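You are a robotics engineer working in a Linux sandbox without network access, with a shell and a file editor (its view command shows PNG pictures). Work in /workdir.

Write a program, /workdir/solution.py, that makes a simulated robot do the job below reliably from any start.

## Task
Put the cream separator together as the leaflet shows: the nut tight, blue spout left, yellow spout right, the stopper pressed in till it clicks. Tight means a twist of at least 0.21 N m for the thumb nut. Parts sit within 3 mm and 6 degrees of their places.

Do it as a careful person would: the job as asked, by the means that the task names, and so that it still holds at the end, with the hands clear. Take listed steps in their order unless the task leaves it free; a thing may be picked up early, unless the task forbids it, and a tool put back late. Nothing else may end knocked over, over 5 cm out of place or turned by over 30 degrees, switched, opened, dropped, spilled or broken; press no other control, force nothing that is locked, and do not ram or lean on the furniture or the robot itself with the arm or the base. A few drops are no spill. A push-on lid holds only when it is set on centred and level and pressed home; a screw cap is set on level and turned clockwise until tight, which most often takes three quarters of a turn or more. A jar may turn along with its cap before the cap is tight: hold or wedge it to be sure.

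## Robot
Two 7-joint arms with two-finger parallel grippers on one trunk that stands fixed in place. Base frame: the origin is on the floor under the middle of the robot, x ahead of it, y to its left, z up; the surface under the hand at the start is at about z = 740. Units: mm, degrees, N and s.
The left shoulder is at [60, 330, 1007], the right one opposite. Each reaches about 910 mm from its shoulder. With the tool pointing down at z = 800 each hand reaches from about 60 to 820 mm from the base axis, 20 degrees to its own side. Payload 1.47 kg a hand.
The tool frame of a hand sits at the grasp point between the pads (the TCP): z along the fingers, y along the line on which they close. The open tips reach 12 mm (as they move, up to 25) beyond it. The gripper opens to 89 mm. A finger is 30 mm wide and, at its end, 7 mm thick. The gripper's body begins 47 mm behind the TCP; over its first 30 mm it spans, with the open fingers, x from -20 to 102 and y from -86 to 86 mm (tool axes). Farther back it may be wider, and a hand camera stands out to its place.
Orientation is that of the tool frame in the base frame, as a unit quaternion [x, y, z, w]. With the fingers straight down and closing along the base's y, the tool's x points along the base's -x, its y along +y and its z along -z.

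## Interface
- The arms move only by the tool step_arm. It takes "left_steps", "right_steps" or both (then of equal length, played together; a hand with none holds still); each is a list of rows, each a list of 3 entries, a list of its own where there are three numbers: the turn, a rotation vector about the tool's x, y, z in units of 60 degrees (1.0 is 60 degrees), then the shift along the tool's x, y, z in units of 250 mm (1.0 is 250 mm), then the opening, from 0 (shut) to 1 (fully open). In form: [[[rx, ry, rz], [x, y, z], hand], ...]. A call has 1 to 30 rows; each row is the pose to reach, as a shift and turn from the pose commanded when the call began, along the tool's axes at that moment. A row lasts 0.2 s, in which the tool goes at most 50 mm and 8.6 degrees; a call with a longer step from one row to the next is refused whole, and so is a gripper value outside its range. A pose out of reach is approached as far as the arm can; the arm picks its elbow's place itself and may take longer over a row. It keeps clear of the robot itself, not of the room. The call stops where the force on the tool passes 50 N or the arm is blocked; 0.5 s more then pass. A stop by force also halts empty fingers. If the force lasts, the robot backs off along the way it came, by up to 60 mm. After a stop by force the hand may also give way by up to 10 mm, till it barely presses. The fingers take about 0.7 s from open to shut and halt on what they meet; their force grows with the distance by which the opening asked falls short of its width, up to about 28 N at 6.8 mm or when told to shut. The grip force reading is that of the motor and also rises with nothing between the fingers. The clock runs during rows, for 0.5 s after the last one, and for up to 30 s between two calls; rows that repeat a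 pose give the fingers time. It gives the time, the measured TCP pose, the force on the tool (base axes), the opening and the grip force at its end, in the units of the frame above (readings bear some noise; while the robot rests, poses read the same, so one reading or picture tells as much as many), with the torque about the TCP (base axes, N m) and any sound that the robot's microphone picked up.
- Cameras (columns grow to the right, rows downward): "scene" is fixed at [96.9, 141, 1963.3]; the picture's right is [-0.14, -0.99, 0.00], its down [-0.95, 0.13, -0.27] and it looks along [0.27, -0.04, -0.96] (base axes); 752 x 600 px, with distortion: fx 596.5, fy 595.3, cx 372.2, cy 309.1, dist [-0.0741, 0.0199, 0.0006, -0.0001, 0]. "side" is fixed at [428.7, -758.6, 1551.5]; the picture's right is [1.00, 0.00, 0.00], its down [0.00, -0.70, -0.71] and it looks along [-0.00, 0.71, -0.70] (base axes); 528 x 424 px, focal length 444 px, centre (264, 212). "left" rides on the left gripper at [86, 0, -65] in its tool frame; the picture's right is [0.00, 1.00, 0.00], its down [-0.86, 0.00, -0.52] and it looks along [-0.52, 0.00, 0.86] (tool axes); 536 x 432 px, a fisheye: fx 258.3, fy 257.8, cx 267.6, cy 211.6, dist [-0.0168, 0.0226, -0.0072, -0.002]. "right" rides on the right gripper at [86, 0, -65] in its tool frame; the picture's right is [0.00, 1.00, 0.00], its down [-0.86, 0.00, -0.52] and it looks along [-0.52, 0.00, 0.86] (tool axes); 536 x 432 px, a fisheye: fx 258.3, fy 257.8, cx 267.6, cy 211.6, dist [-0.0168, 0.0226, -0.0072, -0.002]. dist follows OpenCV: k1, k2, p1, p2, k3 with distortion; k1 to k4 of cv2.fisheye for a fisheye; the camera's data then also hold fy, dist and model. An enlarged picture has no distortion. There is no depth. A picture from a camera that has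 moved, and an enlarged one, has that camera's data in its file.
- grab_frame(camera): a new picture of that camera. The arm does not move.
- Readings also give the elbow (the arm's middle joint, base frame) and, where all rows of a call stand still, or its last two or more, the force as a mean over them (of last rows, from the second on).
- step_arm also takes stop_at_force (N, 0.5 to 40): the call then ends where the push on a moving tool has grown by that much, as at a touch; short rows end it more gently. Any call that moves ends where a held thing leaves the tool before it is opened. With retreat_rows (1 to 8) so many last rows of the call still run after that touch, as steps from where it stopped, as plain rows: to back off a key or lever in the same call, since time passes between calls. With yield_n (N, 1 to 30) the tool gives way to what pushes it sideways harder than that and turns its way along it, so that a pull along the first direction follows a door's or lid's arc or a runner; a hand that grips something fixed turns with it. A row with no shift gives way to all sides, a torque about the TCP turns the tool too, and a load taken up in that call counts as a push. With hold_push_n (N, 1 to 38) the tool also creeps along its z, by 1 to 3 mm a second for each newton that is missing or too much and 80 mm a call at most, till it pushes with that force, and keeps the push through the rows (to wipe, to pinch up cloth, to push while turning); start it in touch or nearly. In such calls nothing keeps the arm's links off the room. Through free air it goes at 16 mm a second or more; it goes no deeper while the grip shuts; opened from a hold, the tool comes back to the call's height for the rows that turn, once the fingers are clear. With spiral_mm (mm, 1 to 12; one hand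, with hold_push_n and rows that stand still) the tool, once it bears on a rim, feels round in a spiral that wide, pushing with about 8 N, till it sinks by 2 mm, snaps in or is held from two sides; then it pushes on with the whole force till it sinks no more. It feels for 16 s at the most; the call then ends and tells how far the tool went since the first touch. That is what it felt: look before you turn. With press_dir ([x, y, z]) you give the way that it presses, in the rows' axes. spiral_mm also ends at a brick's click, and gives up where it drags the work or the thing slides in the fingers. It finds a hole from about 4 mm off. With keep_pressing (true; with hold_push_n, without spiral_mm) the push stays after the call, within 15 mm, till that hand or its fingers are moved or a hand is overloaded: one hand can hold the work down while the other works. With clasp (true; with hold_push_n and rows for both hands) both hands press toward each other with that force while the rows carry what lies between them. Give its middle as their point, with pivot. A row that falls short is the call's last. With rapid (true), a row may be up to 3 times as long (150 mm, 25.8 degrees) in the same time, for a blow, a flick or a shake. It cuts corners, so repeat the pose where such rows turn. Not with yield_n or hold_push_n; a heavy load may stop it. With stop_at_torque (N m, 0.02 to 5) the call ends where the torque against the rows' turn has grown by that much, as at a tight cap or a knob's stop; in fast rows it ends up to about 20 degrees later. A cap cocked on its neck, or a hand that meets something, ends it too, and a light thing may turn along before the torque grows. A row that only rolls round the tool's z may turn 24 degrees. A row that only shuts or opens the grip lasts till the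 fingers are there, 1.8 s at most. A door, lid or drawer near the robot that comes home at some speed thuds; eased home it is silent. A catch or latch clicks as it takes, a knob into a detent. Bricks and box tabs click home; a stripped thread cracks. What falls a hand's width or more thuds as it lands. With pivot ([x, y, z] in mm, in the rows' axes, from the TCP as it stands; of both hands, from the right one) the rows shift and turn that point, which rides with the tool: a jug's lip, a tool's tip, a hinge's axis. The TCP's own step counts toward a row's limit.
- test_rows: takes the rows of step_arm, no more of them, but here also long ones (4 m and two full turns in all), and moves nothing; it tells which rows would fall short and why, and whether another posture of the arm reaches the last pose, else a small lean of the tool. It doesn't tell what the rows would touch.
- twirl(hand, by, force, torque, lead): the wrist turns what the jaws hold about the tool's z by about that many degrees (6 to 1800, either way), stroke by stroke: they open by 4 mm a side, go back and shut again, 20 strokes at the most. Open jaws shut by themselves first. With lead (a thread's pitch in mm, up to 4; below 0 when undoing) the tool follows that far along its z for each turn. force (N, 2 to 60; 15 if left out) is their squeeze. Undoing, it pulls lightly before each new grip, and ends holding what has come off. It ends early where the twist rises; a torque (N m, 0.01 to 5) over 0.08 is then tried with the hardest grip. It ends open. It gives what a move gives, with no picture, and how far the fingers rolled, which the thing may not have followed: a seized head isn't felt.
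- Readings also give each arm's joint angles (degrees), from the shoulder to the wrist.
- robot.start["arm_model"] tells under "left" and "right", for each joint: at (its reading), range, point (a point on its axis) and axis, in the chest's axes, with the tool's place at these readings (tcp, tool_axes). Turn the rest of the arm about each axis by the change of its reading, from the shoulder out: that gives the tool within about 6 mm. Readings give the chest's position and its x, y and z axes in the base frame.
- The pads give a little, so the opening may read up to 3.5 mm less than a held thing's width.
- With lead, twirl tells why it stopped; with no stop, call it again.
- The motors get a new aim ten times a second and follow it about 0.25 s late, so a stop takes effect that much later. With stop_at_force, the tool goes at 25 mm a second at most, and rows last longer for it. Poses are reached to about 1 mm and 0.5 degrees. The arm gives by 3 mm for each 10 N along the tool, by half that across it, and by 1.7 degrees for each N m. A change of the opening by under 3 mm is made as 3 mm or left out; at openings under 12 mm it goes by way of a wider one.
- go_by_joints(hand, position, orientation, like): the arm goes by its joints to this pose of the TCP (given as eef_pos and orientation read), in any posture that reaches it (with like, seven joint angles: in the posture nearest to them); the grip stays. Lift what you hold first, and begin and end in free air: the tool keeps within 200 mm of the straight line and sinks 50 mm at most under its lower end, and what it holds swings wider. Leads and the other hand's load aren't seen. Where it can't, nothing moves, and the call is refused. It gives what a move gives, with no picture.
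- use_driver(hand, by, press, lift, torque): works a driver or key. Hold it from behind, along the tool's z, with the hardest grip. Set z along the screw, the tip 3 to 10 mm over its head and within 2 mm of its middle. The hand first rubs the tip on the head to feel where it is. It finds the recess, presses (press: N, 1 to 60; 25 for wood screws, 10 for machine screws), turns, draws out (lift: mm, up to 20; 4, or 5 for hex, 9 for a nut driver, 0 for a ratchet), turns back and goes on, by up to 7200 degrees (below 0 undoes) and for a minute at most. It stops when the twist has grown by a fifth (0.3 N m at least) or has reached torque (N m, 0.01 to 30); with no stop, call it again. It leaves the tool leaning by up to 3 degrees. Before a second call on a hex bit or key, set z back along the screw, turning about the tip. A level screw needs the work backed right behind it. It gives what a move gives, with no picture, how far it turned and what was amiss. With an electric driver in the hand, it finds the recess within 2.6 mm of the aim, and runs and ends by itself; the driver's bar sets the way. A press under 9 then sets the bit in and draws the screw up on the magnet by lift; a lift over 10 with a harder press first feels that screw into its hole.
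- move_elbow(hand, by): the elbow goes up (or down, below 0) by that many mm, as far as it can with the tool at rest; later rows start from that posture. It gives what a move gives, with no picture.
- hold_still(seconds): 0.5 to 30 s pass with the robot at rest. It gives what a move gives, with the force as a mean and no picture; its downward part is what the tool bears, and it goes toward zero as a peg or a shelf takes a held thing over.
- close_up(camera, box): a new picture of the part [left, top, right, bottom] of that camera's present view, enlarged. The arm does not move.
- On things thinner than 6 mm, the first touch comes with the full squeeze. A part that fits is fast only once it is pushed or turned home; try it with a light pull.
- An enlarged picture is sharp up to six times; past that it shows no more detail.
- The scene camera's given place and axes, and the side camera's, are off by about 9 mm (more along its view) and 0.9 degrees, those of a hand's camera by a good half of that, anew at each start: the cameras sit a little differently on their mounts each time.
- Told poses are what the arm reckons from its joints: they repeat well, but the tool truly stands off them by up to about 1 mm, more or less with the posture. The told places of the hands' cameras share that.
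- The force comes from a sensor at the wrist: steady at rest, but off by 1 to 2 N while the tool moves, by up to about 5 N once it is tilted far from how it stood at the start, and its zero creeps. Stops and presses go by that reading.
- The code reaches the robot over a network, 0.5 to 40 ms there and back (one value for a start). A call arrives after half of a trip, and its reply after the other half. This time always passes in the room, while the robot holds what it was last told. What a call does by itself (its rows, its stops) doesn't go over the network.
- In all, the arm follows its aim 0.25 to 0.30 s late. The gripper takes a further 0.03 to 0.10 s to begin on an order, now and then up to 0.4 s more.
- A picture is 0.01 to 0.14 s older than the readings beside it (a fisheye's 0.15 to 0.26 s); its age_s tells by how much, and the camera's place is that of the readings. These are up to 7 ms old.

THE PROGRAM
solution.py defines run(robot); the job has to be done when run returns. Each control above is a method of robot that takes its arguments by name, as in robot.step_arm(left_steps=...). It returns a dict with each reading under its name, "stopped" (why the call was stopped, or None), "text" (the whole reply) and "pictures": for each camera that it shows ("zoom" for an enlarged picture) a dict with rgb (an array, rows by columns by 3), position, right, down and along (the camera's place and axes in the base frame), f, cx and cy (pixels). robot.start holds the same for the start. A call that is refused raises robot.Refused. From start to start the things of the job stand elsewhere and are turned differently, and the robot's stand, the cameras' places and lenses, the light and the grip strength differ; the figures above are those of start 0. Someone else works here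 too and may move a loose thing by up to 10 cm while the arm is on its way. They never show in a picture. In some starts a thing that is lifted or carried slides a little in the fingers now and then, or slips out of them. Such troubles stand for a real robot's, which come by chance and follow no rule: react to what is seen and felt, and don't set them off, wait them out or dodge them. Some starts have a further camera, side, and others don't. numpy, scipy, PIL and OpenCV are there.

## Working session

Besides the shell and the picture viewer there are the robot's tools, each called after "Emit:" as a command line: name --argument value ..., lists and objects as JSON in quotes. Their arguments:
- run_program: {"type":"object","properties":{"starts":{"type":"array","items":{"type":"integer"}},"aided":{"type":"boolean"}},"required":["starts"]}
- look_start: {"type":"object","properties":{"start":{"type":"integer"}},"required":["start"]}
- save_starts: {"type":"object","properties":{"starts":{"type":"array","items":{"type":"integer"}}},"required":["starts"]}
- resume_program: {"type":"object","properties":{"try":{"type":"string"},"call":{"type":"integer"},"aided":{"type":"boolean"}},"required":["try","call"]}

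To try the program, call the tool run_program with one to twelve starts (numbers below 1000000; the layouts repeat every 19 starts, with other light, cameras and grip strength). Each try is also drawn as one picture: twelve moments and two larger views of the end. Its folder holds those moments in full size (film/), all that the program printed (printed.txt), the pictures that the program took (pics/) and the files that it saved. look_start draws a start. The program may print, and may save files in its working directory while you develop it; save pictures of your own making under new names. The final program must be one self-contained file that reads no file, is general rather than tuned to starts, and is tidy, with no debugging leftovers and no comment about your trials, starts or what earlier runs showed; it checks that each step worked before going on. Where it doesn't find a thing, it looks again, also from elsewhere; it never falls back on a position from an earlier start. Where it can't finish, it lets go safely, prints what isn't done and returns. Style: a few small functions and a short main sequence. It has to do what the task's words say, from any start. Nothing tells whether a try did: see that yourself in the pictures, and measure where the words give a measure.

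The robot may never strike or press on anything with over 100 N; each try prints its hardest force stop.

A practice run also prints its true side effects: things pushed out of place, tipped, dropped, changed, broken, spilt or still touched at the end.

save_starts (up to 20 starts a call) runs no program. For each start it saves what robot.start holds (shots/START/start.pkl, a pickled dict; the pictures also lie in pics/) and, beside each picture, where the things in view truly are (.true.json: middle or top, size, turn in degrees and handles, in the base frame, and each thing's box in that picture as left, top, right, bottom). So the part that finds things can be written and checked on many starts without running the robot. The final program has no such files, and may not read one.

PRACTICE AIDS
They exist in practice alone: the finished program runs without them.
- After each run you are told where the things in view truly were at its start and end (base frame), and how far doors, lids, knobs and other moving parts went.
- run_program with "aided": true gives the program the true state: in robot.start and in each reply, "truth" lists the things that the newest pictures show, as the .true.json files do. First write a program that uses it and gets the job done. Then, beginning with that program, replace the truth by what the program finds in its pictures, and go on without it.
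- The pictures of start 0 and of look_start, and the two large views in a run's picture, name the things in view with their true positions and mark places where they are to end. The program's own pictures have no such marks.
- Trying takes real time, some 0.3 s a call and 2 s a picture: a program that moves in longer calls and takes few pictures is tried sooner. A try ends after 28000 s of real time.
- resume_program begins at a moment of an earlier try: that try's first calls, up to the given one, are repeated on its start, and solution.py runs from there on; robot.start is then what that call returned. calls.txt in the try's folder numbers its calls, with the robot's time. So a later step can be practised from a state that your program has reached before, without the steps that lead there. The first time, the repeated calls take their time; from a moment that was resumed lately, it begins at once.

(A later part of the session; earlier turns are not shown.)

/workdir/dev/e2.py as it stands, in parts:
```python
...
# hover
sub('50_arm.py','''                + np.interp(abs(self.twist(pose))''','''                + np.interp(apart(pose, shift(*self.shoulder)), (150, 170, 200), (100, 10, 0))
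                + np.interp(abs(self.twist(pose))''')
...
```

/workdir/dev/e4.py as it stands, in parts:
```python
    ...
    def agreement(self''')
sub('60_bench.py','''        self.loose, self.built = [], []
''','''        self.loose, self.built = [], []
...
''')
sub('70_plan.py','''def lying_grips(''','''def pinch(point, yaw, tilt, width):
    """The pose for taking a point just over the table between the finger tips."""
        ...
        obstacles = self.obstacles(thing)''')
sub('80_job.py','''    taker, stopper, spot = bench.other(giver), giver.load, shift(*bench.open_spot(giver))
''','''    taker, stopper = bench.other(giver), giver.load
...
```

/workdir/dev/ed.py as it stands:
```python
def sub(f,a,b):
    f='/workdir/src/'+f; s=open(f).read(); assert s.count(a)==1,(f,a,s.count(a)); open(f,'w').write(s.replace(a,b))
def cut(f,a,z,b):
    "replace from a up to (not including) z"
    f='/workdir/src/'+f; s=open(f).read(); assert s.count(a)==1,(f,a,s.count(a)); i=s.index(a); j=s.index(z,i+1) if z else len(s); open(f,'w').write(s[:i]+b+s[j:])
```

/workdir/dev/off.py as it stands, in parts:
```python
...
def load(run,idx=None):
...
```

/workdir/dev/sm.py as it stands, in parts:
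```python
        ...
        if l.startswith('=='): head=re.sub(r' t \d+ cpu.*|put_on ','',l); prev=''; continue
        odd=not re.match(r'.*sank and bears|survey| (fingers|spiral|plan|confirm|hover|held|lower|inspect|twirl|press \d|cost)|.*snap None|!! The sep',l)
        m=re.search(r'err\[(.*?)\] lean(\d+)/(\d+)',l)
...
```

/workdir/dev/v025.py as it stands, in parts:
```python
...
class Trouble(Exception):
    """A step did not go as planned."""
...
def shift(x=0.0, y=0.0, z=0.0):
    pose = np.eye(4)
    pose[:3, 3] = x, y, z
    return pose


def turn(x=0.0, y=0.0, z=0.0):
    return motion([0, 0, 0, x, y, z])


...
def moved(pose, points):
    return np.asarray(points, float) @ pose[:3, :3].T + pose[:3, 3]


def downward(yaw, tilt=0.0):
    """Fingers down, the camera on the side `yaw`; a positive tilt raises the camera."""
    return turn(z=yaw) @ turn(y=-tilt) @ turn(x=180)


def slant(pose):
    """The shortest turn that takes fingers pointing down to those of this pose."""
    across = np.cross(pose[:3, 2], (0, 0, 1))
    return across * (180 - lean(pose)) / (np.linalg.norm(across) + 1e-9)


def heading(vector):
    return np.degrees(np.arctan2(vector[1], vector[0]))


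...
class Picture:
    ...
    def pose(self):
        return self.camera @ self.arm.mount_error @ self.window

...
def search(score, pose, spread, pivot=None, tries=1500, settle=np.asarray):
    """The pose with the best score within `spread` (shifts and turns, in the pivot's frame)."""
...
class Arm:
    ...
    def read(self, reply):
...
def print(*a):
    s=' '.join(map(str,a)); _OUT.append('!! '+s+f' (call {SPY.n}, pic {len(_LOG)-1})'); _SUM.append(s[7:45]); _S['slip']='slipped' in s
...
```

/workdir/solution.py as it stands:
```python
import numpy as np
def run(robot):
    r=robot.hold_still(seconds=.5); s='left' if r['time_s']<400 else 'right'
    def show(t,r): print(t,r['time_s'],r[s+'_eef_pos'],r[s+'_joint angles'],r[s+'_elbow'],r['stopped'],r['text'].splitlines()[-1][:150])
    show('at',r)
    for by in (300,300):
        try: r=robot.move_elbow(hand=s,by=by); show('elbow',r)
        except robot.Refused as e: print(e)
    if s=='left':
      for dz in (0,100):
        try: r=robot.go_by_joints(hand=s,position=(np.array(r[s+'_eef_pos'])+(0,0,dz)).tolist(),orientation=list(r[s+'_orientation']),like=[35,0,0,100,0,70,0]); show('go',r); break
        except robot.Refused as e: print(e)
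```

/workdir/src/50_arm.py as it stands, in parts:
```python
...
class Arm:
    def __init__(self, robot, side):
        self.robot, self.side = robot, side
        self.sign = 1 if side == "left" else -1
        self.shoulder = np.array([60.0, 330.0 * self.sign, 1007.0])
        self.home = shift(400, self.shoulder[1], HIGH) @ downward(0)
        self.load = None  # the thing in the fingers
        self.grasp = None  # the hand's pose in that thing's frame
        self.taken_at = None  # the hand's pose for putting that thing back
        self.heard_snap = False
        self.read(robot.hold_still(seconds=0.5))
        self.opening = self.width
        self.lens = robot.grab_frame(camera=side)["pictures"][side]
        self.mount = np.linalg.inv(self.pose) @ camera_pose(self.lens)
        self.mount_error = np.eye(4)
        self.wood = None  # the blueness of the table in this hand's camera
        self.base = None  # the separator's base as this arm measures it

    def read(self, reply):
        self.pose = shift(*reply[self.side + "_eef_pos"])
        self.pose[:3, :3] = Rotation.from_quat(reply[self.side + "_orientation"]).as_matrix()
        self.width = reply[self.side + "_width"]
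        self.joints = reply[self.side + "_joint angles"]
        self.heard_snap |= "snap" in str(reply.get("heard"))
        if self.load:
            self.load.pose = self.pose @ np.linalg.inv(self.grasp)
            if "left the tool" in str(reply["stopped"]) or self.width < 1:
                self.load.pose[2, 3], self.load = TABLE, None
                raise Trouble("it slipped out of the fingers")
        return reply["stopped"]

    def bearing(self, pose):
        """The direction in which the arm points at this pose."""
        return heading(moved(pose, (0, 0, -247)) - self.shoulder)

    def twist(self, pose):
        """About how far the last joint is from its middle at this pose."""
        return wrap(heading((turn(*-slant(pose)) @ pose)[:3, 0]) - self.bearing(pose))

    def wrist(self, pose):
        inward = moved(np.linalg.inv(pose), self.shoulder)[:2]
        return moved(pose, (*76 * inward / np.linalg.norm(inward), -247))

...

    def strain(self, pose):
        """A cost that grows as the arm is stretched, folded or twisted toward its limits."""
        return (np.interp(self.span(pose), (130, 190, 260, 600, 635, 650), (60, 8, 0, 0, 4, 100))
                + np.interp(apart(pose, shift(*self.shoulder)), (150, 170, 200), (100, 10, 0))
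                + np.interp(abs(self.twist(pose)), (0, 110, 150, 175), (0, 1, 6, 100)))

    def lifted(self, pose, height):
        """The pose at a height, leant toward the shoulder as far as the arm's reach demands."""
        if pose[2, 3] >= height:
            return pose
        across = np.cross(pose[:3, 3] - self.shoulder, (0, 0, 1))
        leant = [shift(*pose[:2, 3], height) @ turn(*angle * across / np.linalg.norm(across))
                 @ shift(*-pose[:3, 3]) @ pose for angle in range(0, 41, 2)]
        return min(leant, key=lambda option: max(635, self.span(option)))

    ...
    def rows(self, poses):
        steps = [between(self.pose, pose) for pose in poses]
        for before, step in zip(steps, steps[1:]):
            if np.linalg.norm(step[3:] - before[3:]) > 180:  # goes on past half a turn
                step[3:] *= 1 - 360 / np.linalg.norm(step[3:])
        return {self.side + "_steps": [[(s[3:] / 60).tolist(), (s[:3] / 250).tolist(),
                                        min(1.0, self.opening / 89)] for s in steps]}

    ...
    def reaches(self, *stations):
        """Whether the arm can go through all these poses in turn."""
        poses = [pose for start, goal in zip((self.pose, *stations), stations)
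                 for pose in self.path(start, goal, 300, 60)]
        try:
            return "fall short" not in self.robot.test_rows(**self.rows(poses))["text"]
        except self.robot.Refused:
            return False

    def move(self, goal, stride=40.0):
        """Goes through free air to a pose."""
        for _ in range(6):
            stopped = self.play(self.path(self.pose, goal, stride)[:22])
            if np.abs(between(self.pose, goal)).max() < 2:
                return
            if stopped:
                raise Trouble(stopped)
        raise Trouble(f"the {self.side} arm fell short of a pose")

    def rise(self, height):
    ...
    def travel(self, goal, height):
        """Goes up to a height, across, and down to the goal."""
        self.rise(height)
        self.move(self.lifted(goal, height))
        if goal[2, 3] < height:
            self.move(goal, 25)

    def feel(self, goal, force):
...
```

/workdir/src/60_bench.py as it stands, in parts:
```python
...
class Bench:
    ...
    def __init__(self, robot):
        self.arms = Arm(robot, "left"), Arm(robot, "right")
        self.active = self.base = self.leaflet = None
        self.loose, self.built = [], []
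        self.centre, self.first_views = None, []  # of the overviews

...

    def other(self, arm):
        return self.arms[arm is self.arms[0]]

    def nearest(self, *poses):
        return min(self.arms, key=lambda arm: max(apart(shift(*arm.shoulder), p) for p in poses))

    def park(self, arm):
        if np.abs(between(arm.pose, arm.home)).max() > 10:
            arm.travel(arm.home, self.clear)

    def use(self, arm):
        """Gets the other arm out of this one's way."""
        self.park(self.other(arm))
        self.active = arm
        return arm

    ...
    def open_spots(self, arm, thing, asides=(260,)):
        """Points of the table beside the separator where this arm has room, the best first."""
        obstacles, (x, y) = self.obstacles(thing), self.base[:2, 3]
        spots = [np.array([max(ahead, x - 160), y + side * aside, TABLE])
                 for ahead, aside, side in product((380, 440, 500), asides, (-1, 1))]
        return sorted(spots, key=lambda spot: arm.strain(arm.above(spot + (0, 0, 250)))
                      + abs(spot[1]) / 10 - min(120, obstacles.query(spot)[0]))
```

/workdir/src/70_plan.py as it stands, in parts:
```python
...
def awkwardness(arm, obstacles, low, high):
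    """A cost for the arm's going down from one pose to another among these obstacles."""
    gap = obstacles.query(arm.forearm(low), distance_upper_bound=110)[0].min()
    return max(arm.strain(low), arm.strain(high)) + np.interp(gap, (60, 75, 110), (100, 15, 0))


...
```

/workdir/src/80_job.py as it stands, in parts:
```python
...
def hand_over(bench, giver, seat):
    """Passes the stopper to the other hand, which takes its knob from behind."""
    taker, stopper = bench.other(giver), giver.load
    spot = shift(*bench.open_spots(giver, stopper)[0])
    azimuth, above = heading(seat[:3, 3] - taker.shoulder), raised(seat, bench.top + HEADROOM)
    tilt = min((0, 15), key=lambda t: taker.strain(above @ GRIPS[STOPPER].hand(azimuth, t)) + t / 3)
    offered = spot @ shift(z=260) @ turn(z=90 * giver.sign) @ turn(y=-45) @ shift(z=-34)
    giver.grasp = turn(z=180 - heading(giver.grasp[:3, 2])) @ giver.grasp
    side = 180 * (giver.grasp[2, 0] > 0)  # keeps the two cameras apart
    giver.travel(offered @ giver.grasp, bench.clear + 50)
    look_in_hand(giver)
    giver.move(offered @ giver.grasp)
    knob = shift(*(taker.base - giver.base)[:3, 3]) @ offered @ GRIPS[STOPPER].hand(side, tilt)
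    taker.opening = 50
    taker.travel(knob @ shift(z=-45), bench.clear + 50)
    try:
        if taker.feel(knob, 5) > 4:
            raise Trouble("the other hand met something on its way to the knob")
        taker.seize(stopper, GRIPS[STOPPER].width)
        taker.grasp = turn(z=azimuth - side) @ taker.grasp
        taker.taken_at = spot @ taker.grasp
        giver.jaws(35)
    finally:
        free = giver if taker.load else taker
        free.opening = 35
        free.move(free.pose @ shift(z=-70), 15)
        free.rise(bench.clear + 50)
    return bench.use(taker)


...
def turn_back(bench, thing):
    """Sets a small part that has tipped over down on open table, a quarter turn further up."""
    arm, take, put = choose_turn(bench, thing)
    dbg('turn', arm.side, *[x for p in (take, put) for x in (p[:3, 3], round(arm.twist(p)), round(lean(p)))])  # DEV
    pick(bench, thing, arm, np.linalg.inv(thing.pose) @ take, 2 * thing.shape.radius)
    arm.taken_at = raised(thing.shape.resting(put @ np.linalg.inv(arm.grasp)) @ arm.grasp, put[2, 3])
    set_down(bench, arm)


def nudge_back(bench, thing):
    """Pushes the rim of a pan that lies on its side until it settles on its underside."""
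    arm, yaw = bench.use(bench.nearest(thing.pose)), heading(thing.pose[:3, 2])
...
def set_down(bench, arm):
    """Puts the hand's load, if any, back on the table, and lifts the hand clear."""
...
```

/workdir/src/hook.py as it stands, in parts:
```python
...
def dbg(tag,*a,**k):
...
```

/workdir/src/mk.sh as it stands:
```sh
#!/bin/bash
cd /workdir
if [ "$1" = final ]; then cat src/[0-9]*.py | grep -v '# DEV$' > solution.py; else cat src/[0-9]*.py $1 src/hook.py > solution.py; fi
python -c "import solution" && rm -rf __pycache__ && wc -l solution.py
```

```bash
cd /workdir && python - <<'EOF'
import pickle,glob,numpy as np
for f in sorted(glob.glob('runs/025*/log.pkl')):
    L=pickle.load(open(f,'rb')); s=f[14:16]
    for side in('left','right'):
        J=np.array([l['rd'][side+'_joint angles'] for l in L if l['side']==side]); s+=f' | {side[0]} j1 {abs(J[:,0]).max():.0f} j3 {abs(J[:,2]).max():.0f} j5 {abs(J[:,4]).max():.0f} ({(abs(J[:,4])>45).sum()}/{len(J)}) j6 {J[:,5].min():.0f}'
    print(s)
L=pickle.load(open('runs/025_start68/log.pkl','rb'))
print([(i,l['call'],round(l['rd']['right_joint angles'][4])) for i,l in enumerate(L[:80]) if l['side']=='right'])
EOF
```

```text
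57 | l j1 36 j3 50 j5 36 (0/84) j6 11 | r j1 128 j3 104 j5 69 (32/43) j6 35
58 | l j1 76 j3 62 j5 95 (1/21) j6 6 | r j1 29 j3 32 j5 23 (0/8) j6 36
59 | l j1 128 j3 152 j5 61 (10/57) j6 37 | r j1 48 j3 89 j5 27 (0/69) j6 7
60 | l j1 51 j3 32 j5 44 (0/63) j6 -4 | r j1 38 j3 58 j5 33 (0/58) j6 29
61 | l j1 118 j3 141 j5 59 (2/57) j6 9 | r j1 40 j3 32 j5 22 (0/54) j6 35
62 | l j1 71 j3 80 j5 45 (0/69) j6 6 | r j1 39 j3 38 j5 40 (0/54) j6 26
63 | l j1 141 j3 133 j5 54 (14/85) j6 22 | r j1 125 j3 133 j5 58 (12/34) j6 9
64 | l j1 60 j3 56 j5 40 (0/66) j6 11 | r j1 38 j3 88 j5 35 (0/70) j6 7
65 | l j1 130 j3 143 j5 50 (4/54) j6 36 | r j1 33 j3 93 j5 37 (0/57) j6 7
66 | l j1 131 j3 94 j5 73 (11/50) j6 35 | r j1 144 j3 104 j5 49 (3/32) j6 36
67 | l j1 42 j3 25 j5 23 (0/69) j6 35 | r j1 101 j3 131 j5 50 (1/45) j6 -14
68 | l j1 60 j3 46 j5 28 (0/40) j6 -17 | r j1 175 j3 128 j5 87 (48/78) j6 40
[(9, 52, -1), (10, 56, 27), (11, 60, 30), (12, 64, 25), (13, 69, 42), (14, 75, 31), (15, 81, 38), (16, 83, 38), (17, 88, -16), (18, 92, 13), (19, 96, -30), (20, 101, 28), (21, 110, -16), (22, 114, 20), (23, 118, -27), (24, 123, 31), (25, 129, 30), (26, 136, 30), (40, 207, -35), (41, 211, -33), (42, 215, -34), (43, 220, 24), (44, 226, 27), (45, 233, 26), (52, 269, -44), (53, 273, -39), (54, 277, -44), (55, 282, -51), (56, 288, -40), (57, 295, -36), (70, 371, -54), (71, 375, -62), (72, 379, -58), (73, 383, -65), (74, 388, -71), (75, 394, -40), (76, 397, -57), (77, 404, -65), (78, 408, -76), (79, 412, -73)]
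```

Emit:
resume_program --try "025_start68" --call 411

```text
start 68: the program ran to its end; ended at 700 s after 3 calls; force stops 0; side effects: none; picture: runs/028_start68/film.png
truly, at the start (base frame, mm): bowl foot middle [477.0, 21.0, 755.0], turned -137.0 degrees; rubber ring middle [491.0, 174.0, 744.0], turned -80.0 degrees; steel cone middle [433.0, 338.0, 749.0], turned 23.0 degrees; steel cone middle [488.0, -128.0, 749.0], turned -109.0 degrees; steel cone middle [763.0, 143.0, 749.0], turned 40.0 degrees; brass cone middle [795.0, -109.0, 749.0], turned 21.0 degrees; bowl hood middle [575.0, 304.0, 768.0], turned 6.0 degrees; blue spout middle [492.0, -303.0, 765.0], turned -113.0 degrees; yellow spout middle [680.0, -375.0, 764.0], turned -1.0 degrees; float chamber middle [478.0, -500.0, 761.0], turned 1.0 degrees; milk float middle [735.0, 379.0, 751.0], turned 86.0 degrees; milk tank middle [665.0, -549.0, 777.0], turned -98.0 degrees; thumb nut middle [653.0, 223.0, 747.0], turned -77.0 degrees; tank stopper middle [627.0, 110.0, 792.0], turned -123.0 degrees; tap block middle [627.0, 110.0, 751.0], turned -123.0 degrees
truly, at the end (base frame, mm): bowl foot middle [580.0, -50.0, 809.0], turned -151.0 degrees; rubber ring middle [580.0, -50.0, 808.0], turned -90.0 degrees; steel cone middle [580.0, -50.0, 824.0], turned -3.0 degrees; steel cone middle [580.0, -50.0, 833.0], turned -76.0 degrees; steel cone middle [580.0, -50.0, 842.0], turned 44.0 degrees; brass cone middle [581.0, -50.0, 851.0], turned 16.0 degrees; bowl hood middle [580.0, -50.0, 840.0], turned -43.0 degrees; blue spout middle [582.0, -19.0, 816.0], turned 88.0 degrees; yellow spout middle [680.0, -375.0, 764.0], turned -1.0 degrees; float chamber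 middle [478.0, -500.0, 761.0], turned 1.0 degrees; milk float middle [735.0, 379.0, 751.0], turned 86.0 degrees; milk tank middle [665.0, -549.0, 777.0], turned -98.0 degrees; thumb nut middle [580.0, -50.0, 876.0], turned -44.0 degrees; tank stopper middle [627.0, 110.0, 792.0], turned -123.0 degrees; tap block middle [627.0, 110.0, 751.0], turned -123.0 degrees
at 697.0 [504.4, -381.5, 962.5] [86.6, -72.9, -65.6, 131.2, -73.0, 85.7, 49.8] [92.1, -606.0, 1114.0] None chest axes: [[1.0, 0.0, 0.0], [0.0, 1.0, 0.0], [0.0, 0.0, 1.0]]
elbow 698.8 [504.3, -381.2, 962.2] [33.5, -18.1, -38.3, 137.2, -17.2, 42.5, 13.2] [34.9, -386.1, 1298.0] None chest axes: [[1.0, 0.0001, 0.0], [-0.0001, 1.0, -0.0001], [0.0, 0.0001, 1.0]]
elbow 700.0 [504.1, -381.3, 962.5] [4.9, -14.5, -11.1, 137.7, -4.3, 40.9, 3.6] [37.1, -341.9, 1304.0] None chest axes: [[1.0, 0.0, 0.0], [0.0, 1.0, 0.0001], [0.0, -0.0001, 1.0]]
```

```bash
cd /workdir && python - <<'EOF'
import glob,re,collections
C=collections.defaultdict(list); seen={}
for f in sorted(glob.glob('runs/*/dbg.txt')):
    t=open(f).read()
    if '== put_on' in t: seen[int(re.search(r'start(\d+)',f)[1])]=t
for s,t in seen.items():
    for m in re.finditer(r'call \d+: (.*?) stopped in row (\d+).*left the tool.*\n!! \w+ \((.*?)\): it slipped.*\n(?:  call.*\n)*(?:  lies.*t(\d+))?',t): C[m[3]].append(f'{s}:r{m[2]}'+('T' if 'thud' in m[1] else '')+(f'/{m[4]}' if m[4] not in('0',None) else ''))
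print(len(seen))
for k,v in C.items(): print(k,v)
for s,t in seen.items():
    m=re.search(r'== put_on rubber ring.*?held \S+ (ev.*?)\n',t,re.S)
    if m and s>33: print(s,m[1])
EOF
```

```text
35
rubber ring ['25:r5', '66:r7', '66:r15T']
brass cone ['25:r9T', '60:r5']
thumb nut ['25:r5T']
tank stopper ['36:r10/76', '64:r4T/88']
steel cone ['50:r8T', '62:r9T']
bowl foot ['57:r4']
blue spout ['57:r5']
yellow spout ['64:r8']
milk float ['64:r7T']
34 ev24 d[1.4 -0.4 1.1 4.9 -1.6 -0.0] err[-0.2 1.4 0.9] lean5/2 w4.7
35 ev28 d[-0.9 -1.5 3.4 3.2 -2.2 0.0] err[-1.0 -0.5 -1.3] lean3/0 w4.0
36 ev25 d[1.6 -0.4 0.4 0.0 0.0 -0.0] err[0.2 0.9 0.3] lean0/1 w3.7
37 ev26 d[-1.7 0.7 5.5 -3.6 -3.4 0.0] err[-0.6 -0.1 -3.1] lean4/0 w3.5
39 ev23 d[-0.6 -0.4 4.0 -3.5 -1.1 0.0] err[-0.2 -0.2 -1.8] lean3/0 w3.5
42 ev26 d[2.3 -0.7 3.2 8.9 -0.7 0.0] err[0.4 1.1 -0.3] lean7/5 w4.3
44 ev28 d[3.3 0.5 1.0 -4.0 -1.0 -0.0] err[0.3 0.2 -0.2] lean3/3 w4.1
47 ev26 d[1.7 -0.6 2.8 -4.8 -3.4 -0.2] err[0.6 0.4 -0.5] lean5/3 w4.5
50 ev25 d[1.2 -1.3 5.4 9.8 -5.0 0.1] err[0.1 -0.2 -1.5] lean9/7 w4.3
53 ev17 d[1.7 -0.6 1.3 4.0 -1.5 0.0] err[0.9 0.4 0.2] lean4/3 w4.8
57 ev20 d[3.1 -1.1 4.8 9.1 -0.8 -0.1] err[0.4 0.8 -0.4] lean8/4 w4.5
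58 ev21 d[-1.8 2.2 7.0 -4.4 -4.5 0.1] err[-2.1 -1.5 -3.8] lean6/1 w3.6
59 ev22 d[0.7 0.6 -0.1 0.0 -0.0 0.0] err[-0.0 -0.3 0.4] lean0/0 w3.8
60 ev23 d[2.0 -0.5 4.0 -6.2 -1.8 -0.0] err[0.7 0.2 -1.2] lean5/3 w4.3
61 ev24 d[2.5 0.8 3.3 6.8 -1.1 0.0] err[-0.7 -0.0 -1.2] lean6/5 w4.4
62 ev22 d[0.8 -0.3 3.3 4.1 -1.8 0.0] err[-0.9 -0.2 -1.7] lean4/2 w3.6
63 ev26 d[-1.6 -0.3 0.6 -0.0 -0.0 -0.0] err[0.5 -1.4 -0.3] lean0/1 w3.6
64 ev26 d[2.7 0.2 4.0 -7.6 -1.3 -0.0] err[0.0 0.3 -1.1] lean6/4 w4.4
65 ev19 d[1.8 0.7 0.5 0.0 0.0 -0.0] err[-0.6 0.5 0.6] lean0/1 w4.0
67 ev24 d[-0.2 1.2 3.8 -4.4 -2.3 -0.0] err[-0.3 0.6 -0.9] lean4/2 w4.4
68 ev22 d[-0.2 0.5 5.5 -6.6 -2.8 -0.1] err[0.7 1.3 -2.4] lean7/3 w4.0
```

```bash
cd /workdir/dev && cat > e1.py <<'EOF'
from ed import *
sub('50_arm.py','''        self.heard_snap = False
''','''        self.heard_snap = self.fell_short = False
''')
sub('50_arm.py','''        self.joints = reply[self.side + "_joint angles"]
''','''        self.joints, self.elbow = reply[self.side + "_joint angles"], reply[self.side + "_elbow"]
''')
sub('50_arm.py','''    def strain(self, pose):
        """A cost that grows as the arm is stretched, folded or twisted toward its limits."""
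        return (np''','''    def bend(self, pose):
        """How near to straight the wrist comes while the fingers tilt from down to this pose."""
        out, span = self.wrist(pose) - self.shoulder, self.span(pose)
        dip = np.arccos(min(1, (351 ** 2 - 298 ** 2 + span ** 2) / (702 * span))) - np.arcsin(out[2] / span)
        forearm = (turn(z=heading(out)) @ turn(y=np.degrees(dip) + 13))[:3, 0]
        fingers = -Rotation.from_rotvec(np.linspace(0, slant(pose), 7), degrees=True).as_matrix()[..., 2]
        return np.degrees(np.arccos((fingers @ forearm).max()))

    def strain(self, pose):
        """A cost that grows as the arm is stretched, folded or twisted toward its limits."""
        return (np.interp(self.bend(pose), (12, 28), (15, 0))
                + np''')
sub('50_arm.py','''            return "fall short" not in self.robot.test_rows(**self.rows(poses))["text"]
        except self.robot.Refused:
            return False
''','''            self.fell_short = "fall short" in self.robot.test_rows(**self.rows(poses))["text"]
        except self.robot.Refused:
            return False
        return not self.fell_short
''')
sub('50_arm.py','''        raise Trouble(f"the {self.side} arm fell short of a pose")
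''','''        self.fell_short = True
        raise Trouble(f"the {self.side} arm fell short of a pose")

    def lift_elbow(self):
        """Brings the elbow back up if it has drifted to the side."""
        aside = moved(turn(z=-self.bearing(self.pose)), self.elbow - self.shoulder)[1]
        if abs(aside) > 90 and abs(self.joints[2]) < 90:
            before = self.joints  # DEV
            self.read(self.robot.move_elbow(hand=self.side, by=300))
            dbg('elbow', self.side, round(aside), np.round(before), np.round(self.joints))  # DEV

    def unwind(self):
        """Takes up the arm's easiest posture, far from the joints' limits, a little higher up."""
        pose, self.fell_short = shift(z=50) @ self.pose, False
        easy = [-self.sign * self.bearing(pose), 0, 0, 100, 0, 70, self.sign * self.twist(pose)]
        before = self.joints  # DEV
        self.read(self.robot.go_by_joints(
            hand=self.side, position=pose[:3, 3].tolist(), like=np.array(easy).tolist(),
            orientation=Rotation.from_matrix(pose[:3, :3]).as_quat().tolist()))
        dbg('unwind', self.side, np.round(before), np.round(self.joints))  # DEV
''')
sub('50_arm.py','''        self.move(self.lifted(goal, height))
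''','''        self.move(self.lifted(goal, height))
        if not self.load:
            self.lift_elbow()
''')
sub('80_job.py','''                set_down(bench, arm)
    return False''','''                set_down(bench, arm)
            if arm.fell_short and not arm.load and arm.pose[2, 3] > bench.top + 50:
                with suppress(arm.robot.Refused):
                    arm.unwind()
    return False''')
EOF
python e1.py; cd ..; sed -i 's/(fingers|spiral|plan/(fingers|elbow|spiral|plan/' dev/sm.py; src/mk.sh
```

```text
1447 solution.py
```

Emit:
run_program --starts '[58,68,69,70,71,72]' --aided true

```text
start 58: the program ran to its end; ended at 1020 s after 635 calls; force stops 0; side effects: none; picture: runs/029_start58/film.png
truly, at the start (base frame, mm): bowl foot middle [374.0, 311.0, 755.0], turned 102.0 degrees; rubber ring middle [498.0, 230.0, 744.0], turned -177.0 degrees; steel cone middle [568.0, 379.0, 749.0], turned 108.0 degrees; steel cone middle [497.0, 397.0, 749.0], turned 5.0 degrees; steel cone middle [722.0, 92.0, 749.0], turned -154.0 degrees; brass cone middle [528.0, 502.0, 749.0], turned 13.0 degrees; bowl hood middle [517.0, 144.0, 768.0], turned 146.0 degrees; blue spout middle [406.0, -21.0, 765.0], turned 67.0 degrees; yellow spout middle [674.0, -180.0, 764.0], turned -35.0 degrees; float chamber middle [436.0, -478.0, 761.0], turned 148.0 degrees; milk float middle [727.0, 321.0, 751.0], turned -98.0 degrees; milk tank middle [622.0, -450.0, 777.0], turned 83.0 degrees; thumb nut middle [654.0, 141.0, 747.0], turned 55.0 degrees; tank stopper middle [734.0, 254.0, 750.0], turned 160.0 degrees
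truly, at the end (base frame, mm): bowl foot middle [530.0, -1.0, 809.0], turned 74.0 degrees; rubber ring middle [530.0, 0.0, 808.0], turned -155.0 degrees; steel cone middle [530.0, -1.0, 824.0], turned 74.0 degrees; steel cone middle [530.0, -1.0, 833.0], turned -46.0 degrees; steel cone middle [530.0, -1.0, 842.0], turned -166.0 degrees; brass cone middle [530.0, -1.0, 851.0], turned -30.0 degrees; bowl hood middle [530.0, -1.0, 840.0], turned 163.0 degrees; blue spout middle [530.0, 32.0, 816.0], turned 89.0 degrees; yellow spout middle [530.0, -32.0, 859.0], turned -91.0 degrees; float chamber middle [530.0, 0.0, 898.0], turned -151.0 degrees; milk float middle [530.0, -1.0, 900.0], turned -98.0 degrees; milk tank middle [531.0, -1.0, 951.0], turned 128.0 degrees; thumb nut middle [530.0, 0.0, 875.0], turned 39.0 degrees; tank stopper middle [531.0, -1.0, 968.0], turned 136.0 degrees; tap block middle [675.0, 237.0, 751.0], turned -100.0 degrees
(steel cone): the fingers shut to 0.0  | arator is put together. | base [529 -1] elbow 477 1129 real 1207

start 68: the program ran to its end; ended at 918 s after 573 calls; force stops 0; side effects: none; picture: runs/029_start68/film.png
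truly, at the start (base frame, mm): bowl foot middle [477.0, 21.0, 755.0], turned -137.0 degrees; rubber ring middle [491.0, 174.0, 744.0], turned -80.0 degrees; steel cone middle [433.0, 338.0, 749.0], turned 23.0 degrees; steel cone middle [488.0, -128.0, 749.0], turned -109.0 degrees; steel cone middle [763.0, 143.0, 749.0], turned 40.0 degrees; brass cone middle [795.0, -109.0, 749.0], turned 21.0 degrees; bowl hood middle [575.0, 304.0, 768.0], turned 6.0 degrees; blue spout middle [492.0, -303.0, 765.0], turned -113.0 degrees; yellow spout middle [680.0, -375.0, 764.0], turned -1.0 degrees; float chamber middle [478.0, -500.0, 761.0], turned 1.0 degrees; milk float middle [735.0, 379.0, 751.0], turned 86.0 degrees; milk tank middle [665.0, -549.0, 777.0], turned -98.0 degrees; thumb nut middle [653.0, 223.0, 747.0], turned -77.0 degrees; tank stopper middle [627.0, 110.0, 792.0], turned -123.0 degrees; tap block middle [627.0, 110.0, 751.0], turned -123.0 degrees
truly, at the end (base frame, mm): bowl foot middle [580.0, -50.0, 809.0], turned -104.0 degrees; rubber ring middle [579.0, -50.0, 808.0], turned -42.0 degrees; steel cone middle [580.0, -50.0, 824.0], turned -8.0 degrees; steel cone middle [580.0, -50.0, 833.0], turned -80.0 degrees; steel cone middle [580.0, -50.0, 842.0], turned 40.0 degrees; brass cone middle [580.0, -50.0, 851.0], turned 42.0 degrees; bowl hood middle [580.0, -50.0, 840.0], turned -31.0 degrees; blue spout middle [580.0, -19.0, 816.0], turned 91.0 degrees; yellow spout middle [580.0, -83.0, 859.0], turned -89.0 degrees; float chamber middle [580.0, -50.0, 898.0], turned 47.0 degrees; milk float middle [580.0, -49.0, 900.0], turned 57.0 degrees; milk tank middle [580.0, -49.0, 951.0], turned -82.0 degrees; thumb nut middle [580.0,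 -50.0, 876.0], turned -17.0 degrees; tank stopper middle [580.0, -49.0, 968.0], turned -129.0 degrees
arator is put together. | base [580 -49] elbow 530 1105 real 1098

start 69: the program ran to its end; ended at 387 s after 290 calls; force stops 8, the hardest at 70 N; side effects: none; picture: runs/029_start69/film.png
truly, at the start (base frame, mm): bowl foot middle [287.0, 63.0, 755.0], turned -28.0 degrees; rubber ring middle [365.0, 403.0, 744.0], turned 91.0 degrees; steel cone middle [376.0, 271.0, 749.0], turned -148.0 degrees; steel cone middle [311.0, -34.0, 749.0], turned 160.0 degrees; steel cone middle [538.0, 305.0, 749.0], turned 168.0 degrees; brass cone middle [530.0, 85.0, 749.0], turned 103.0 degrees; bowl hood middle [269.0, 428.0, 768.0], turned -42.0 degrees; blue spout middle [303.0, -250.0, 765.0], turned -85.0 degrees; yellow spout middle [483.0, -294.0, 764.0], turned 173.0 degrees; float chamber middle [337.0, -453.0, 761.0], turned -159.0 degrees; milk float middle [299.0, 193.0, 751.0], turned 8.0 degrees; milk tank middle [691.0, -375.0, 777.0], turned 137.0 degrees; thumb nut middle [458.0, 121.0, 747.0], turned 37.0 degrees; tank stopper middle [653.0, 205.0, 750.0], turned -122.0 degrees; tap block middle [570.0, 210.0, 751.0], turned -90.0 degrees
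truly, at the end (base frame, mm): bowl foot middle [430.0, -50.0, 809.0], turned -57.0 degrees; rubber ring middle [365.0, 403.0, 744.0], turned 91.0 degrees; steel cone middle [376.0, 271.0, 749.0], turned -148.0 degrees; steel cone middle [311.0, -34.0, 749.0], turned 160.0 degrees; steel cone middle [538.0, 305.0, 749.0], turned 168.0 degrees; brass cone middle [530.0, 85.0, 749.0], turned 103.0 degrees; bowl hood middle [269.0, 428.0, 768.0], turned -42.0 degrees; blue spout middle [303.0, -250.0, 765.0], turned -85.0 degrees; yellow spout middle [483.0, -294.0, 764.0], turned 173.0 degrees; float chamber middle [337.0, -453.0, 761.0], turned -159.0 degrees; milk float middle [299.0, 193.0, 751.0], turned 8.0 degrees; milk tank middle [691.0, -375.0, 777.0], turned 137.0 degrees; thumb nut middle [458.0, 121.0, 747.0], turned 37.0 degrees; tank stopper middle [653.0, 205.0, 750.0], turned -122.0 degrees; tap block middle [570.0, 210.0, 751.0], turned -90.0 degrees
(rubber ring): stopped in row 21 (left | (rubber ring): stopped in row 21 (left | (rubber ring): stopped in row 21 (left | (rubber ring): stopped in row 21 (left | (rubber ring): stopped in row 21 (left | (rubber ring): stopped in row 21 (left | (rubber ring): stopped in row 21 (left | (rubber ring): stopped in row 21 (left | e: put_on (rubber ring), put_on (steel | base [430 -50] elbow 485 1214 real 510

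start 70: the program ran to its end; ended at 981 s after 610 calls; force stops 0; side effects: none; picture: runs/029_start70/film.png
truly, at the start (base frame, mm): bowl foot middle [265.0, 281.0, 755.0], turned 154.0 degrees; rubber ring middle [330.0, 597.0, 744.0], turned -135.0 degrees; steel cone middle [638.0, 209.0, 749.0], turned 34.0 degrees; steel cone middle [472.0, 550.0, 749.0], turned -129.0 degrees; steel cone middle [390.0, 287.0, 749.0], turned 134.0 degrees; brass cone middle [272.0, 128.0, 749.0], turned -67.0 degrees; bowl hood middle [326.0, 393.0, 768.0], turned 163.0 degrees; blue spout middle [319.0, -69.0, 765.0], turned -66.0 degrees; yellow spout middle [675.0, 10.0, 764.0], turned -41.0 degrees; float chamber middle [455.0, -273.0, 761.0], turned -170.0 degrees; milk float middle [529.0, 265.0, 751.0], turned 59.0 degrees; milk tank middle [675.0, -353.0, 777.0], turned 31.0 degrees; thumb nut middle [415.0, 374.0, 747.0], turned 20.0 degrees; tank stopper middle [558.0, 415.0, 750.0], turned 127.0 degrees; tap block middle [491.0, 417.0, 751.0], turned -93.0 degrees
truly, at the end (base frame, mm): bowl foot middle [431.0, 100.0, 809.0], turned 139.0 degrees; rubber ring middle [430.0, 101.0, 808.0], turned 102.0 degrees; steel cone middle [430.0, 100.0, 842.0], turned 64.0 degrees; steel cone middle [430.0, 100.0, 833.0], turned 170.0 degrees; steel cone middle [430.0, 100.0, 824.0], turned 108.0 degrees; brass cone middle [430.0, 100.0, 851.0], turned -85.0 degrees; bowl hood middle [430.0, 100.0, 840.0], turned 176.0 degrees; blue spout middle [430.0, 132.0, 816.0], turned 90.0 degrees; yellow spout middle [431.0, 68.0, 859.0], turned -89.0 degrees; float chamber middle [431.0, 100.0, 898.0], turned -125.0 degrees; milk float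 middle [430.0, 100.0, 900.0], turned 44.0 degrees; milk tank middle [430.0, 100.0, 951.0], turned 91.0 degrees; thumb nut middle [430.0, 100.0, 876.0], turned 14.0 degrees; tank stopper middle [430.0, 100.0, 968.0], turned 52.0 degrees; tap block middle [491.0, 417.0, 751.0], turned -93.0 degrees
(bowl hood): it is no longer where it  | arator is put together. | base [430 101] elbow 428 1106 real 1153

start 71: the program ran to its end; ended at 987 s after 617 calls; force stops 0; side effects: none; picture: runs/029_start71/film.png
truly, at the start (base frame, mm): bowl foot middle [300.0, 231.0, 755.0], turned -26.0 degrees; rubber ring middle [411.0, 256.0, 744.0], turned -22.0 degrees; steel cone middle [323.0, 116.0, 749.0], turned 128.0 degrees; steel cone middle [563.0, 411.0, 749.0], turned -32.0 degrees; steel cone middle [397.0, 373.0, 749.0], turned -119.0 degrees; brass cone middle [507.0, 170.0, 749.0], turned 124.0 degrees; bowl hood middle [302.0, 454.0, 768.0], turned 68.0 degrees; blue spout middle [311.0, -39.0, 765.0], turned 77.0 degrees; yellow spout middle [576.0, -87.0, 764.0], turned 33.0 degrees; float chamber middle [302.0, -222.0, 761.0], turned 18.0 degrees; milk float middle [475.0, 518.0, 751.0], turned -31.0 degrees; milk tank middle [486.0, -353.0, 777.0], turned 120.0 degrees; thumb nut middle [507.0, 289.0, 747.0], turned -112.0 degrees; tank stopper middle [627.0, 296.0, 750.0], turned -22.0 degrees; tap block middle [570.0, 310.0, 751.0], turned -90.0 degrees
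truly, at the end (base frame, mm): bowl foot middle [430.0, 50.0, 809.0], turned -39.0 degrees; rubber ring middle [430.0, 50.0, 808.0], turned 75.0 degrees; steel cone middle [430.0, 50.0, 833.0], turned 156.0 degrees; steel cone middle [431.0, 50.0, 842.0], turned -80.0 degrees; steel cone middle [431.0, 50.0, 824.0], turned -149.0 degrees; brass cone middle [430.0, 50.0, 851.0], turned -18.0 degrees; bowl hood middle [430.0, 50.0, 840.0], turned 30.0 degrees; blue spout middle [429.0, 81.0, 816.0], turned 90.0 degrees; yellow spout middle [431.0, 17.0, 859.0], turned -89.0 degrees; float chamber middle [431.0, 49.0, 898.0], turned 48.0 degrees; milk float middle [429.0, 49.0, 900.0], turned -93.0 degrees; milk tank middle [430.0, 50.0, 951.0], turned 180.0 degrees; thumb nut middle [430.0, 50.0, 876.0], turned -47.0 degrees; tank stopper middle [430.0, 50.0, 968.0], turned -128.0 degrees; tap block middle [570.0, 310.0, 751.0], turned -90.0 degrees
(bowl foot): the fingers shut to 0.0 m | arator is put together. | base [430 50] elbow 422 1111 real 1128

start 72: the program ran to its end; ended at 1028 s after 630 calls; force stops 0; side effects: none; picture: runs/029_start72/film.png
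truly, at the start (base frame, mm): bowl foot middle [280.0, 7.0, 755.0], turned -129.0 degrees; rubber ring middle [325.0, -158.0, 744.0], turned -58.0 degrees; steel cone middle [385.0, 35.0, 749.0], turned 66.0 degrees; steel cone middle [378.0, 368.0, 749.0], turned 9.0 degrees; steel cone middle [289.0, 193.0, 749.0], turned 55.0 degrees; brass cone middle [634.0, -75.0, 749.0], turned -85.0 degrees; bowl hood middle [371.0, 182.0, 768.0], turned 96.0 degrees; blue spout middle [306.0, -317.0, 765.0], turned -93.0 degrees; yellow spout middle [574.0, -226.0, 764.0], turned -169.0 degrees; float chamber middle [397.0, -556.0, 761.0], turned -73.0 degrees; milk float middle [496.0, 329.0, 751.0], turned -39.0 degrees; milk tank middle [666.0, -500.0, 777.0], turned -91.0 degrees; thumb nut middle [439.0, 197.0, 747.0], turned 110.0 degrees; tank stopper middle [584.0, 31.0, 750.0], turned 43.0 degrees; tap block middle [570.0, 160.0, 751.0], turned -90.0 degrees; separator leaflet middle [806.0, 213.0, 873.0], turned -90.0 degrees
truly, at the end (base frame, mm): bowl foot middle [430.0, -100.0, 809.0], turned -159.0 degrees; rubber ring middle [430.0, -100.0, 808.0], turned -174.0 degrees; steel cone middle [430.0, -100.0, 833.0], turned 50.0 degrees; steel cone middle [430.0, -99.0, 842.0], turned -38.0 degrees; steel cone middle [430.0, -100.0, 824.0], turned 21.0 degrees; brass cone middle [430.0, -100.0, 851.0], turned -93.0 degrees; bowl hood middle [430.0, -100.0, 840.0], turned 73.0 degrees; blue spout middle [430.0, -68.0, 816.0], turned 89.0 degrees; yellow spout middle [430.0, -132.0, 859.0], turned -91.0 degrees; float chamber middle [430.0, -100.0, 898.0], turned 2.0 degrees; milk float middle [431.0, -100.0, 900.0], turned -84.0 degrees; milk tank middle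 [430.0, -100.0, 951.0], turned -62.0 degrees; thumb nut middle [430.0, -100.0, 875.0], turned 74.0 degrees; tank stopper middle [430.0, -100.0, 968.0], turned 36.0 degrees; tap block middle [570.0, 160.0, 751.0], turned -90.0 degrees
arator is put together. | base [430 -100] elbow 400 1181 real 1166
```

```bash
cd /workdir && python dev/sm.py '029*' | head -60; grep -h elbow runs/029*/dbg.txt | sed 's/\.0//g' | head -30
```

```text
# 58 L 1
== steel cone call 148
!! put_on (steel cone): the fingers shut to 0 mm and not to 21 mm (call 168, pic 33)
== free_stopper milk tank call 499
 cost 76.53356910759524
# 68 L 11
== tank stopper call 524
 confirm p105 ev19 d[0.0 0 -3.6 0.1 -0.1 0] err[-1.1 0.2 -3.8] lean0/0
 hover p106 ev19 d[0.2 1.0 0 0 0 0] err[-0.9 1.3 -3.8] lean0/0
# 69 L 12
== rubber ring call 119
  test: right hand would fall short: row 3, 4, 5, 6 (row 3: the arm would meet the other arm; short by 84.0 mm and 11.0 degrees; another posture of the arm re
  call 136: None stopped in row 21 (left hand): the force on the tool passed its limit at 65 N (the readings are from after the
!! put_on (rubber ring): stopped in row 21 (left hand): the force on the tool passed its limit at 65 N (the readings are from after the stop) (hand on the other arm); the
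  test: right hand would fall short: row 3, 4, 5, 6 (row 3: the arm would meet the other arm; short by 84.0 mm and 11.0 degrees; another posture of the arm re
  call 157: None stopped in row 21 (left hand): the force on the tool passed its limit at 65 N (the readings are from after the
!! put_on (rubber ring): stopped in row 21 (left hand): the force on the tool passed its limit at 65 N (the readings are from after the stop) (hand on the other arm); the
  test: right hand would fall short: row 3, 4, 5, 6 (row 3: the arm would meet the other arm; short by 79.0 mm and 10.0 degrees; another posture of the arm re
  call 178: None stopped in row 21 (left hand): the force on the tool passed its limit at 59 N (the readings are from after the
!! put_on (rubber ring): stopped in row 21 (left hand): the force on the tool passed its limit at 59 N (the readings are from after the stop) (hand on the other arm); the
  test: right hand would fall short: row 3, 4, 5, 6 (row 3: the arm would meet the other arm; short by 79.0 mm and 10.0 degrees; another posture of the arm re
  call 199: None stopped in row 21 (left hand): the force on the tool passed its limit at 68 N (the readings are from after the
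!! put_on (rubber ring): stopped in row 21 (left hand): the force on the tool passed its limit at 68 N (the readings are from after the stop) (hand on the other arm); the
  test: right hand would fall short: row 3, 4, 5, 6 (row 3: the arm would meet the other arm; short by 81.0 mm and 11.0 degrees; another posture of the arm re
  call 220: None stopped in row 21 (left hand): the force on the tool passed its limit at 70 N (the readings are from after the
!! put_on (rubber ring): stopped in row 21 (left hand): the force on the tool passed its limit at 70 N (the readings are from after the stop) (hand on the other arm); the
  test: right hand would fall short: row 3, 4, 5, 6 (row 3: the arm would meet the other arm; short by 79.0 mm and 10.0 degrees; another posture of the arm re
  call 241: None stopped in row 21 (left hand): the force on the tool passed its limit at 58 N (the readings are from after the
!! put_on (rubber ring): stopped in row 21 (left hand): the force on the tool passed its limit at 58 N (the readings are from after the stop) (hand on the other arm); the
  test: right hand would fall short: row 3, 4, 5, 6 (row 3: the arm would meet the other arm; short by 79.0 mm and 10.0 degrees; another posture of the arm re
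  call 264: None stopped in row 21 (left hand): the force on the tool passed its limit at 60 N (the readings are from after the
!! put_on (rubber ring): stopped in row 21 (left hand): the force on the tool passed its limit at 60 N (the readings are from after the stop) (hand on the other arm); the
  test: right hand would fall short: row 3, 4, 5, 6 (row 3: the arm would meet the other arm; short by 85.0 mm and 11.0 degrees; another posture of the arm re
  call 284: None stopped in row 21 (left hand): the force on the tool passed its limit at 61 N (the readings are from after the
!! put_on (rubber ring): stopped in row 21 (left hand): the force on the tool passed its limit at 61 N (the readings are from after the stop) (hand on the other arm); the
!! Not done: put_on (rubber ring), put_on (steel cone), put_on (steel cone), put_on (steel cone), put_on (brass cone), put_on (bowl hood), put_on (thumb nut), tighten (th
# 70 L 13
== bowl hood call 274
 hover p56 ev2 d[5.1 -4.8 0 0 0 0] err[66.4 -10.9 0] lean0/0
!! put_on (bowl hood): it is no longer where it was (call 292, pic 56)
# 71 L 14
== bowl foot call 86
!! put_on (bowl foot): the fingers shut to 0 mm and not to 48.6 mm (call 109, pic 20)
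== tank stopper call 552
 held p110 ev19 d[-2.6 0 -6.5 1.0 -16.2 0.1] err[0.6 6.0 3.3] lean61/45 w6.8
# 72 L 15
== tank stopper call 570
 held p115 ev4 d[1.2 0.9 2.3 -2.4 9.4 -0.1] err[0.8 -0.6 -4.6] lean55/45 w6.8
 elbow left 135 [37 -40 -42 149 -36 51 27] [11 -31 -19 150 -15 44 11]
 elbow left 104 [8 -45 -26 156 -26 52 20] [-15 -41 -5 157 -6 47 4]
 elbow right -104 [30 -31 -35 123 -17 84 2] [-7 -25 -7 124 -3 81 -13]
 elbow left 202 [50 -58 -44 155 -46 64 37] [9 -42 -10 158 -9 48 8]
 elbow right -104 [30 -31 -35 123 -17 84 2] [-6 -25 -7 124 -3 81 -12]
 elbow left 144 [72 -39 -40 128 -9 78 -69] [45 -30 -21 128 6 78 -83]
 elbow right 94 [24 -32 34 148 26 46 -20] [56 -27 4 149 3 42 -2]
 elbow left -135 [-56 -40 34 130 6 80 72] [-16 -31 6 130 -13 81 92]
 elbow right -95 [8 52 60 67 -27 84 -93] [26 40 23 68 0 80 -107]
 elbow left 93 [-27 -44 -24 157 -23 50 18] [-31 -43 -20 157 -20 49 15]
 elbow left -97 [17 -45 25 157 24 51 -19] [22 -44 20 157 20 50 -15]
 elbow right 92 [-17 -43 24 156 23 50 -18] [-13 -42 20 156 19 49 -15]
 elbow left -171 [-51 -48 35 134 11 83 68] [-20 -38 16 134 -6 82 86]
 elbow right 110 [-9 -45 22 136 -1 84 81] [-2 -43 17 136 -5 84 85]
 elbow left -91 [31 -41 25 155 23 49 -18] [36 -40 21 156 19 47 -14]
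 elbow right 114 [-46 -35 34 125 18 85 -19] [-21 -29 16 126 8 82 -8]
 elbow left -91 [4 -43 19 136 -3 84 83] [16 -41 11 136 -9 84 90]
 elbow right -153 [34 -48 -30 135 -7 83 -72] [11 -41 -16 135 6 83 -86]
 elbow right 115 [25 -45 30 156 29 51 -22] [41 -41 16 157 15 47 -11]
 elbow left -93 [22 -44 24 157 23 51 -18] [27 -43 19 157 19 50 -14]
 elbow right 96 [-25 -38 27 150 18 66 98] [-20 -37 23 150 15 65 101]
 elbow left -99 [2 -43 20 136 -3 84 83] [10 -42 15 136 -6 84 87]
 elbow right -95 [17 -42 -20 135 3 83 -82] [6 -40 -13 135 8 83 -88]
```

```bash
cd /workdir && sed -n '/== put_on rubber/,$p' runs/029_start69/dbg.txt | cut -c1-330 | head -8; sed -n '131,138p' runs/029_start69/calls.txt; ls runs/029_start69/film
```

```text
== put_on rubber ring call 119 t 168 cpu 73
 confirm p25 ev38 d[0.3 0.4 0.0 0.0 0.0 0.0] err[0.3 0.4 0.0] lean0/0
  test: right hand would fall short: row 3, 4, 5, 6 (row 3: the arm would meet the other arm; short by 84.0 mm and 11.0 degrees; another posture of the arm re
 plan right tw-43 tilt35 [377 380 771] tw-85 tilt35 [416 -72 835]
  call 136: None stopped in row 21 (left hand): the force on the tool passed its limit at 65 N (the readings are from after the
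!! put_on (rubber ring): stopped in row 21 (left hand): the force on the tool passed its limit at 65 N (the readings are from after the stop) (hand on the other arm); the commanded pose is now the measured one (call 136, pic 25)
 confirm p28 ev38 d[0.1 0.3 0.0 0.0 0.0 0.0] err[0.2 0.4 0.0] lean0/0
  test: right hand would fall short: row 3, 4, 5, 6 (row 3: the arm would meet the other arm; short by 84.0 mm and 11.0 degrees; another posture of the arm re
131 181.9 s hold_still
132 181.9 s close_up
133 184.3 s step_arm
134 184.3 s test_rows
135 184.3 s test_rows
136 189.0 s step_arm
137 190.5 s step_arm
138 191.5 s step_arm
00_0s.png
01_19s.png
02_42s.png
03_60s.png
04_81s.png
05_126s.png
06_163s.png
07_196s.png
08_232s.png
09_276s.png
10_341s.png
11_387s.png
```

```bash
cd /workdir/dev && cat > e1.py <<'EOF'
from ed import *
sub('50_arm.py','''        self.home = shift(400, self.shoulder[1], HIGH) @ downward(0)
''','''        self.home = shift(300, self.shoulder[1], HIGH) @ downward(0)
        self.partner = None  # the other arm
''')
sub('50_arm.py','''    def lifted(''','''    def trespass(self, point):
        """A cost for how near a point lies to the side where the other arm waits."""
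        return np.interp(self.sign * (point[1] - self.partner.home[1, 3]), (170, 240), (100, 0))

    def lifted(''')
sub('60_bench.py','''        self.active = self.base''','''        self.arms[1].partner, self.arms[0].partner = self.arms
        self.active = self.base''')
cut('60_bench.py','    def other(','    def nearest','')
sub('60_bench.py','self.park(self.other(arm))','self.park(arm.partner)')
sub('60_bench.py','+ abs(spot[1]) / 10 - min','+ 2 * arm.trespass(spot) - min')
sub('70_plan.py','''    return max(arm.strain(low), arm.strain(high)) + np.interp(gap, (60, 75, 110), (100, 15, 0))
''','''    return (max(arm.strain(low), arm.strain(high)) + np.interp(gap, (60, 75, 110), (100, 15, 0))
            + max(arm.trespass(low[:3, 3]), arm.trespass(arm.wrist(low))))
''')
sub('80_job.py','''bench.other(giver), giver.load
    spot = shift(*bench.open_spots(giver, stopper)[0])
''','''giver.partner, giver.load
    roomier = bench.nearest(shift(y=-bench.base[1, 3] - 20))
    spot = shift(*bench.open_spots(roomier, stopper)[0])
''')
EOF
python e1.py; cd ..; grep -n 'other(' src/*.py; grep -h ' plan' runs/025*/dbg.txt runs/029*/dbg.txt | python -c "
import sys,re
L=[];R=[]
for l in sys.stdin:
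    y=int(re.search(r'\[\d+ (-?\d+)',l)[1]); (L if 'left' in l else R).append(y)
print(sorted(L)[:8],sorted(R)[-12:])"; src/mk.sh
```

```text
[-265, -197, -192, -156, -150, -148, -132, -132] [282, 294, 379, 380, 380, 380, 380, 380, 380, 380, 392, 426]
1452 solution.py
```

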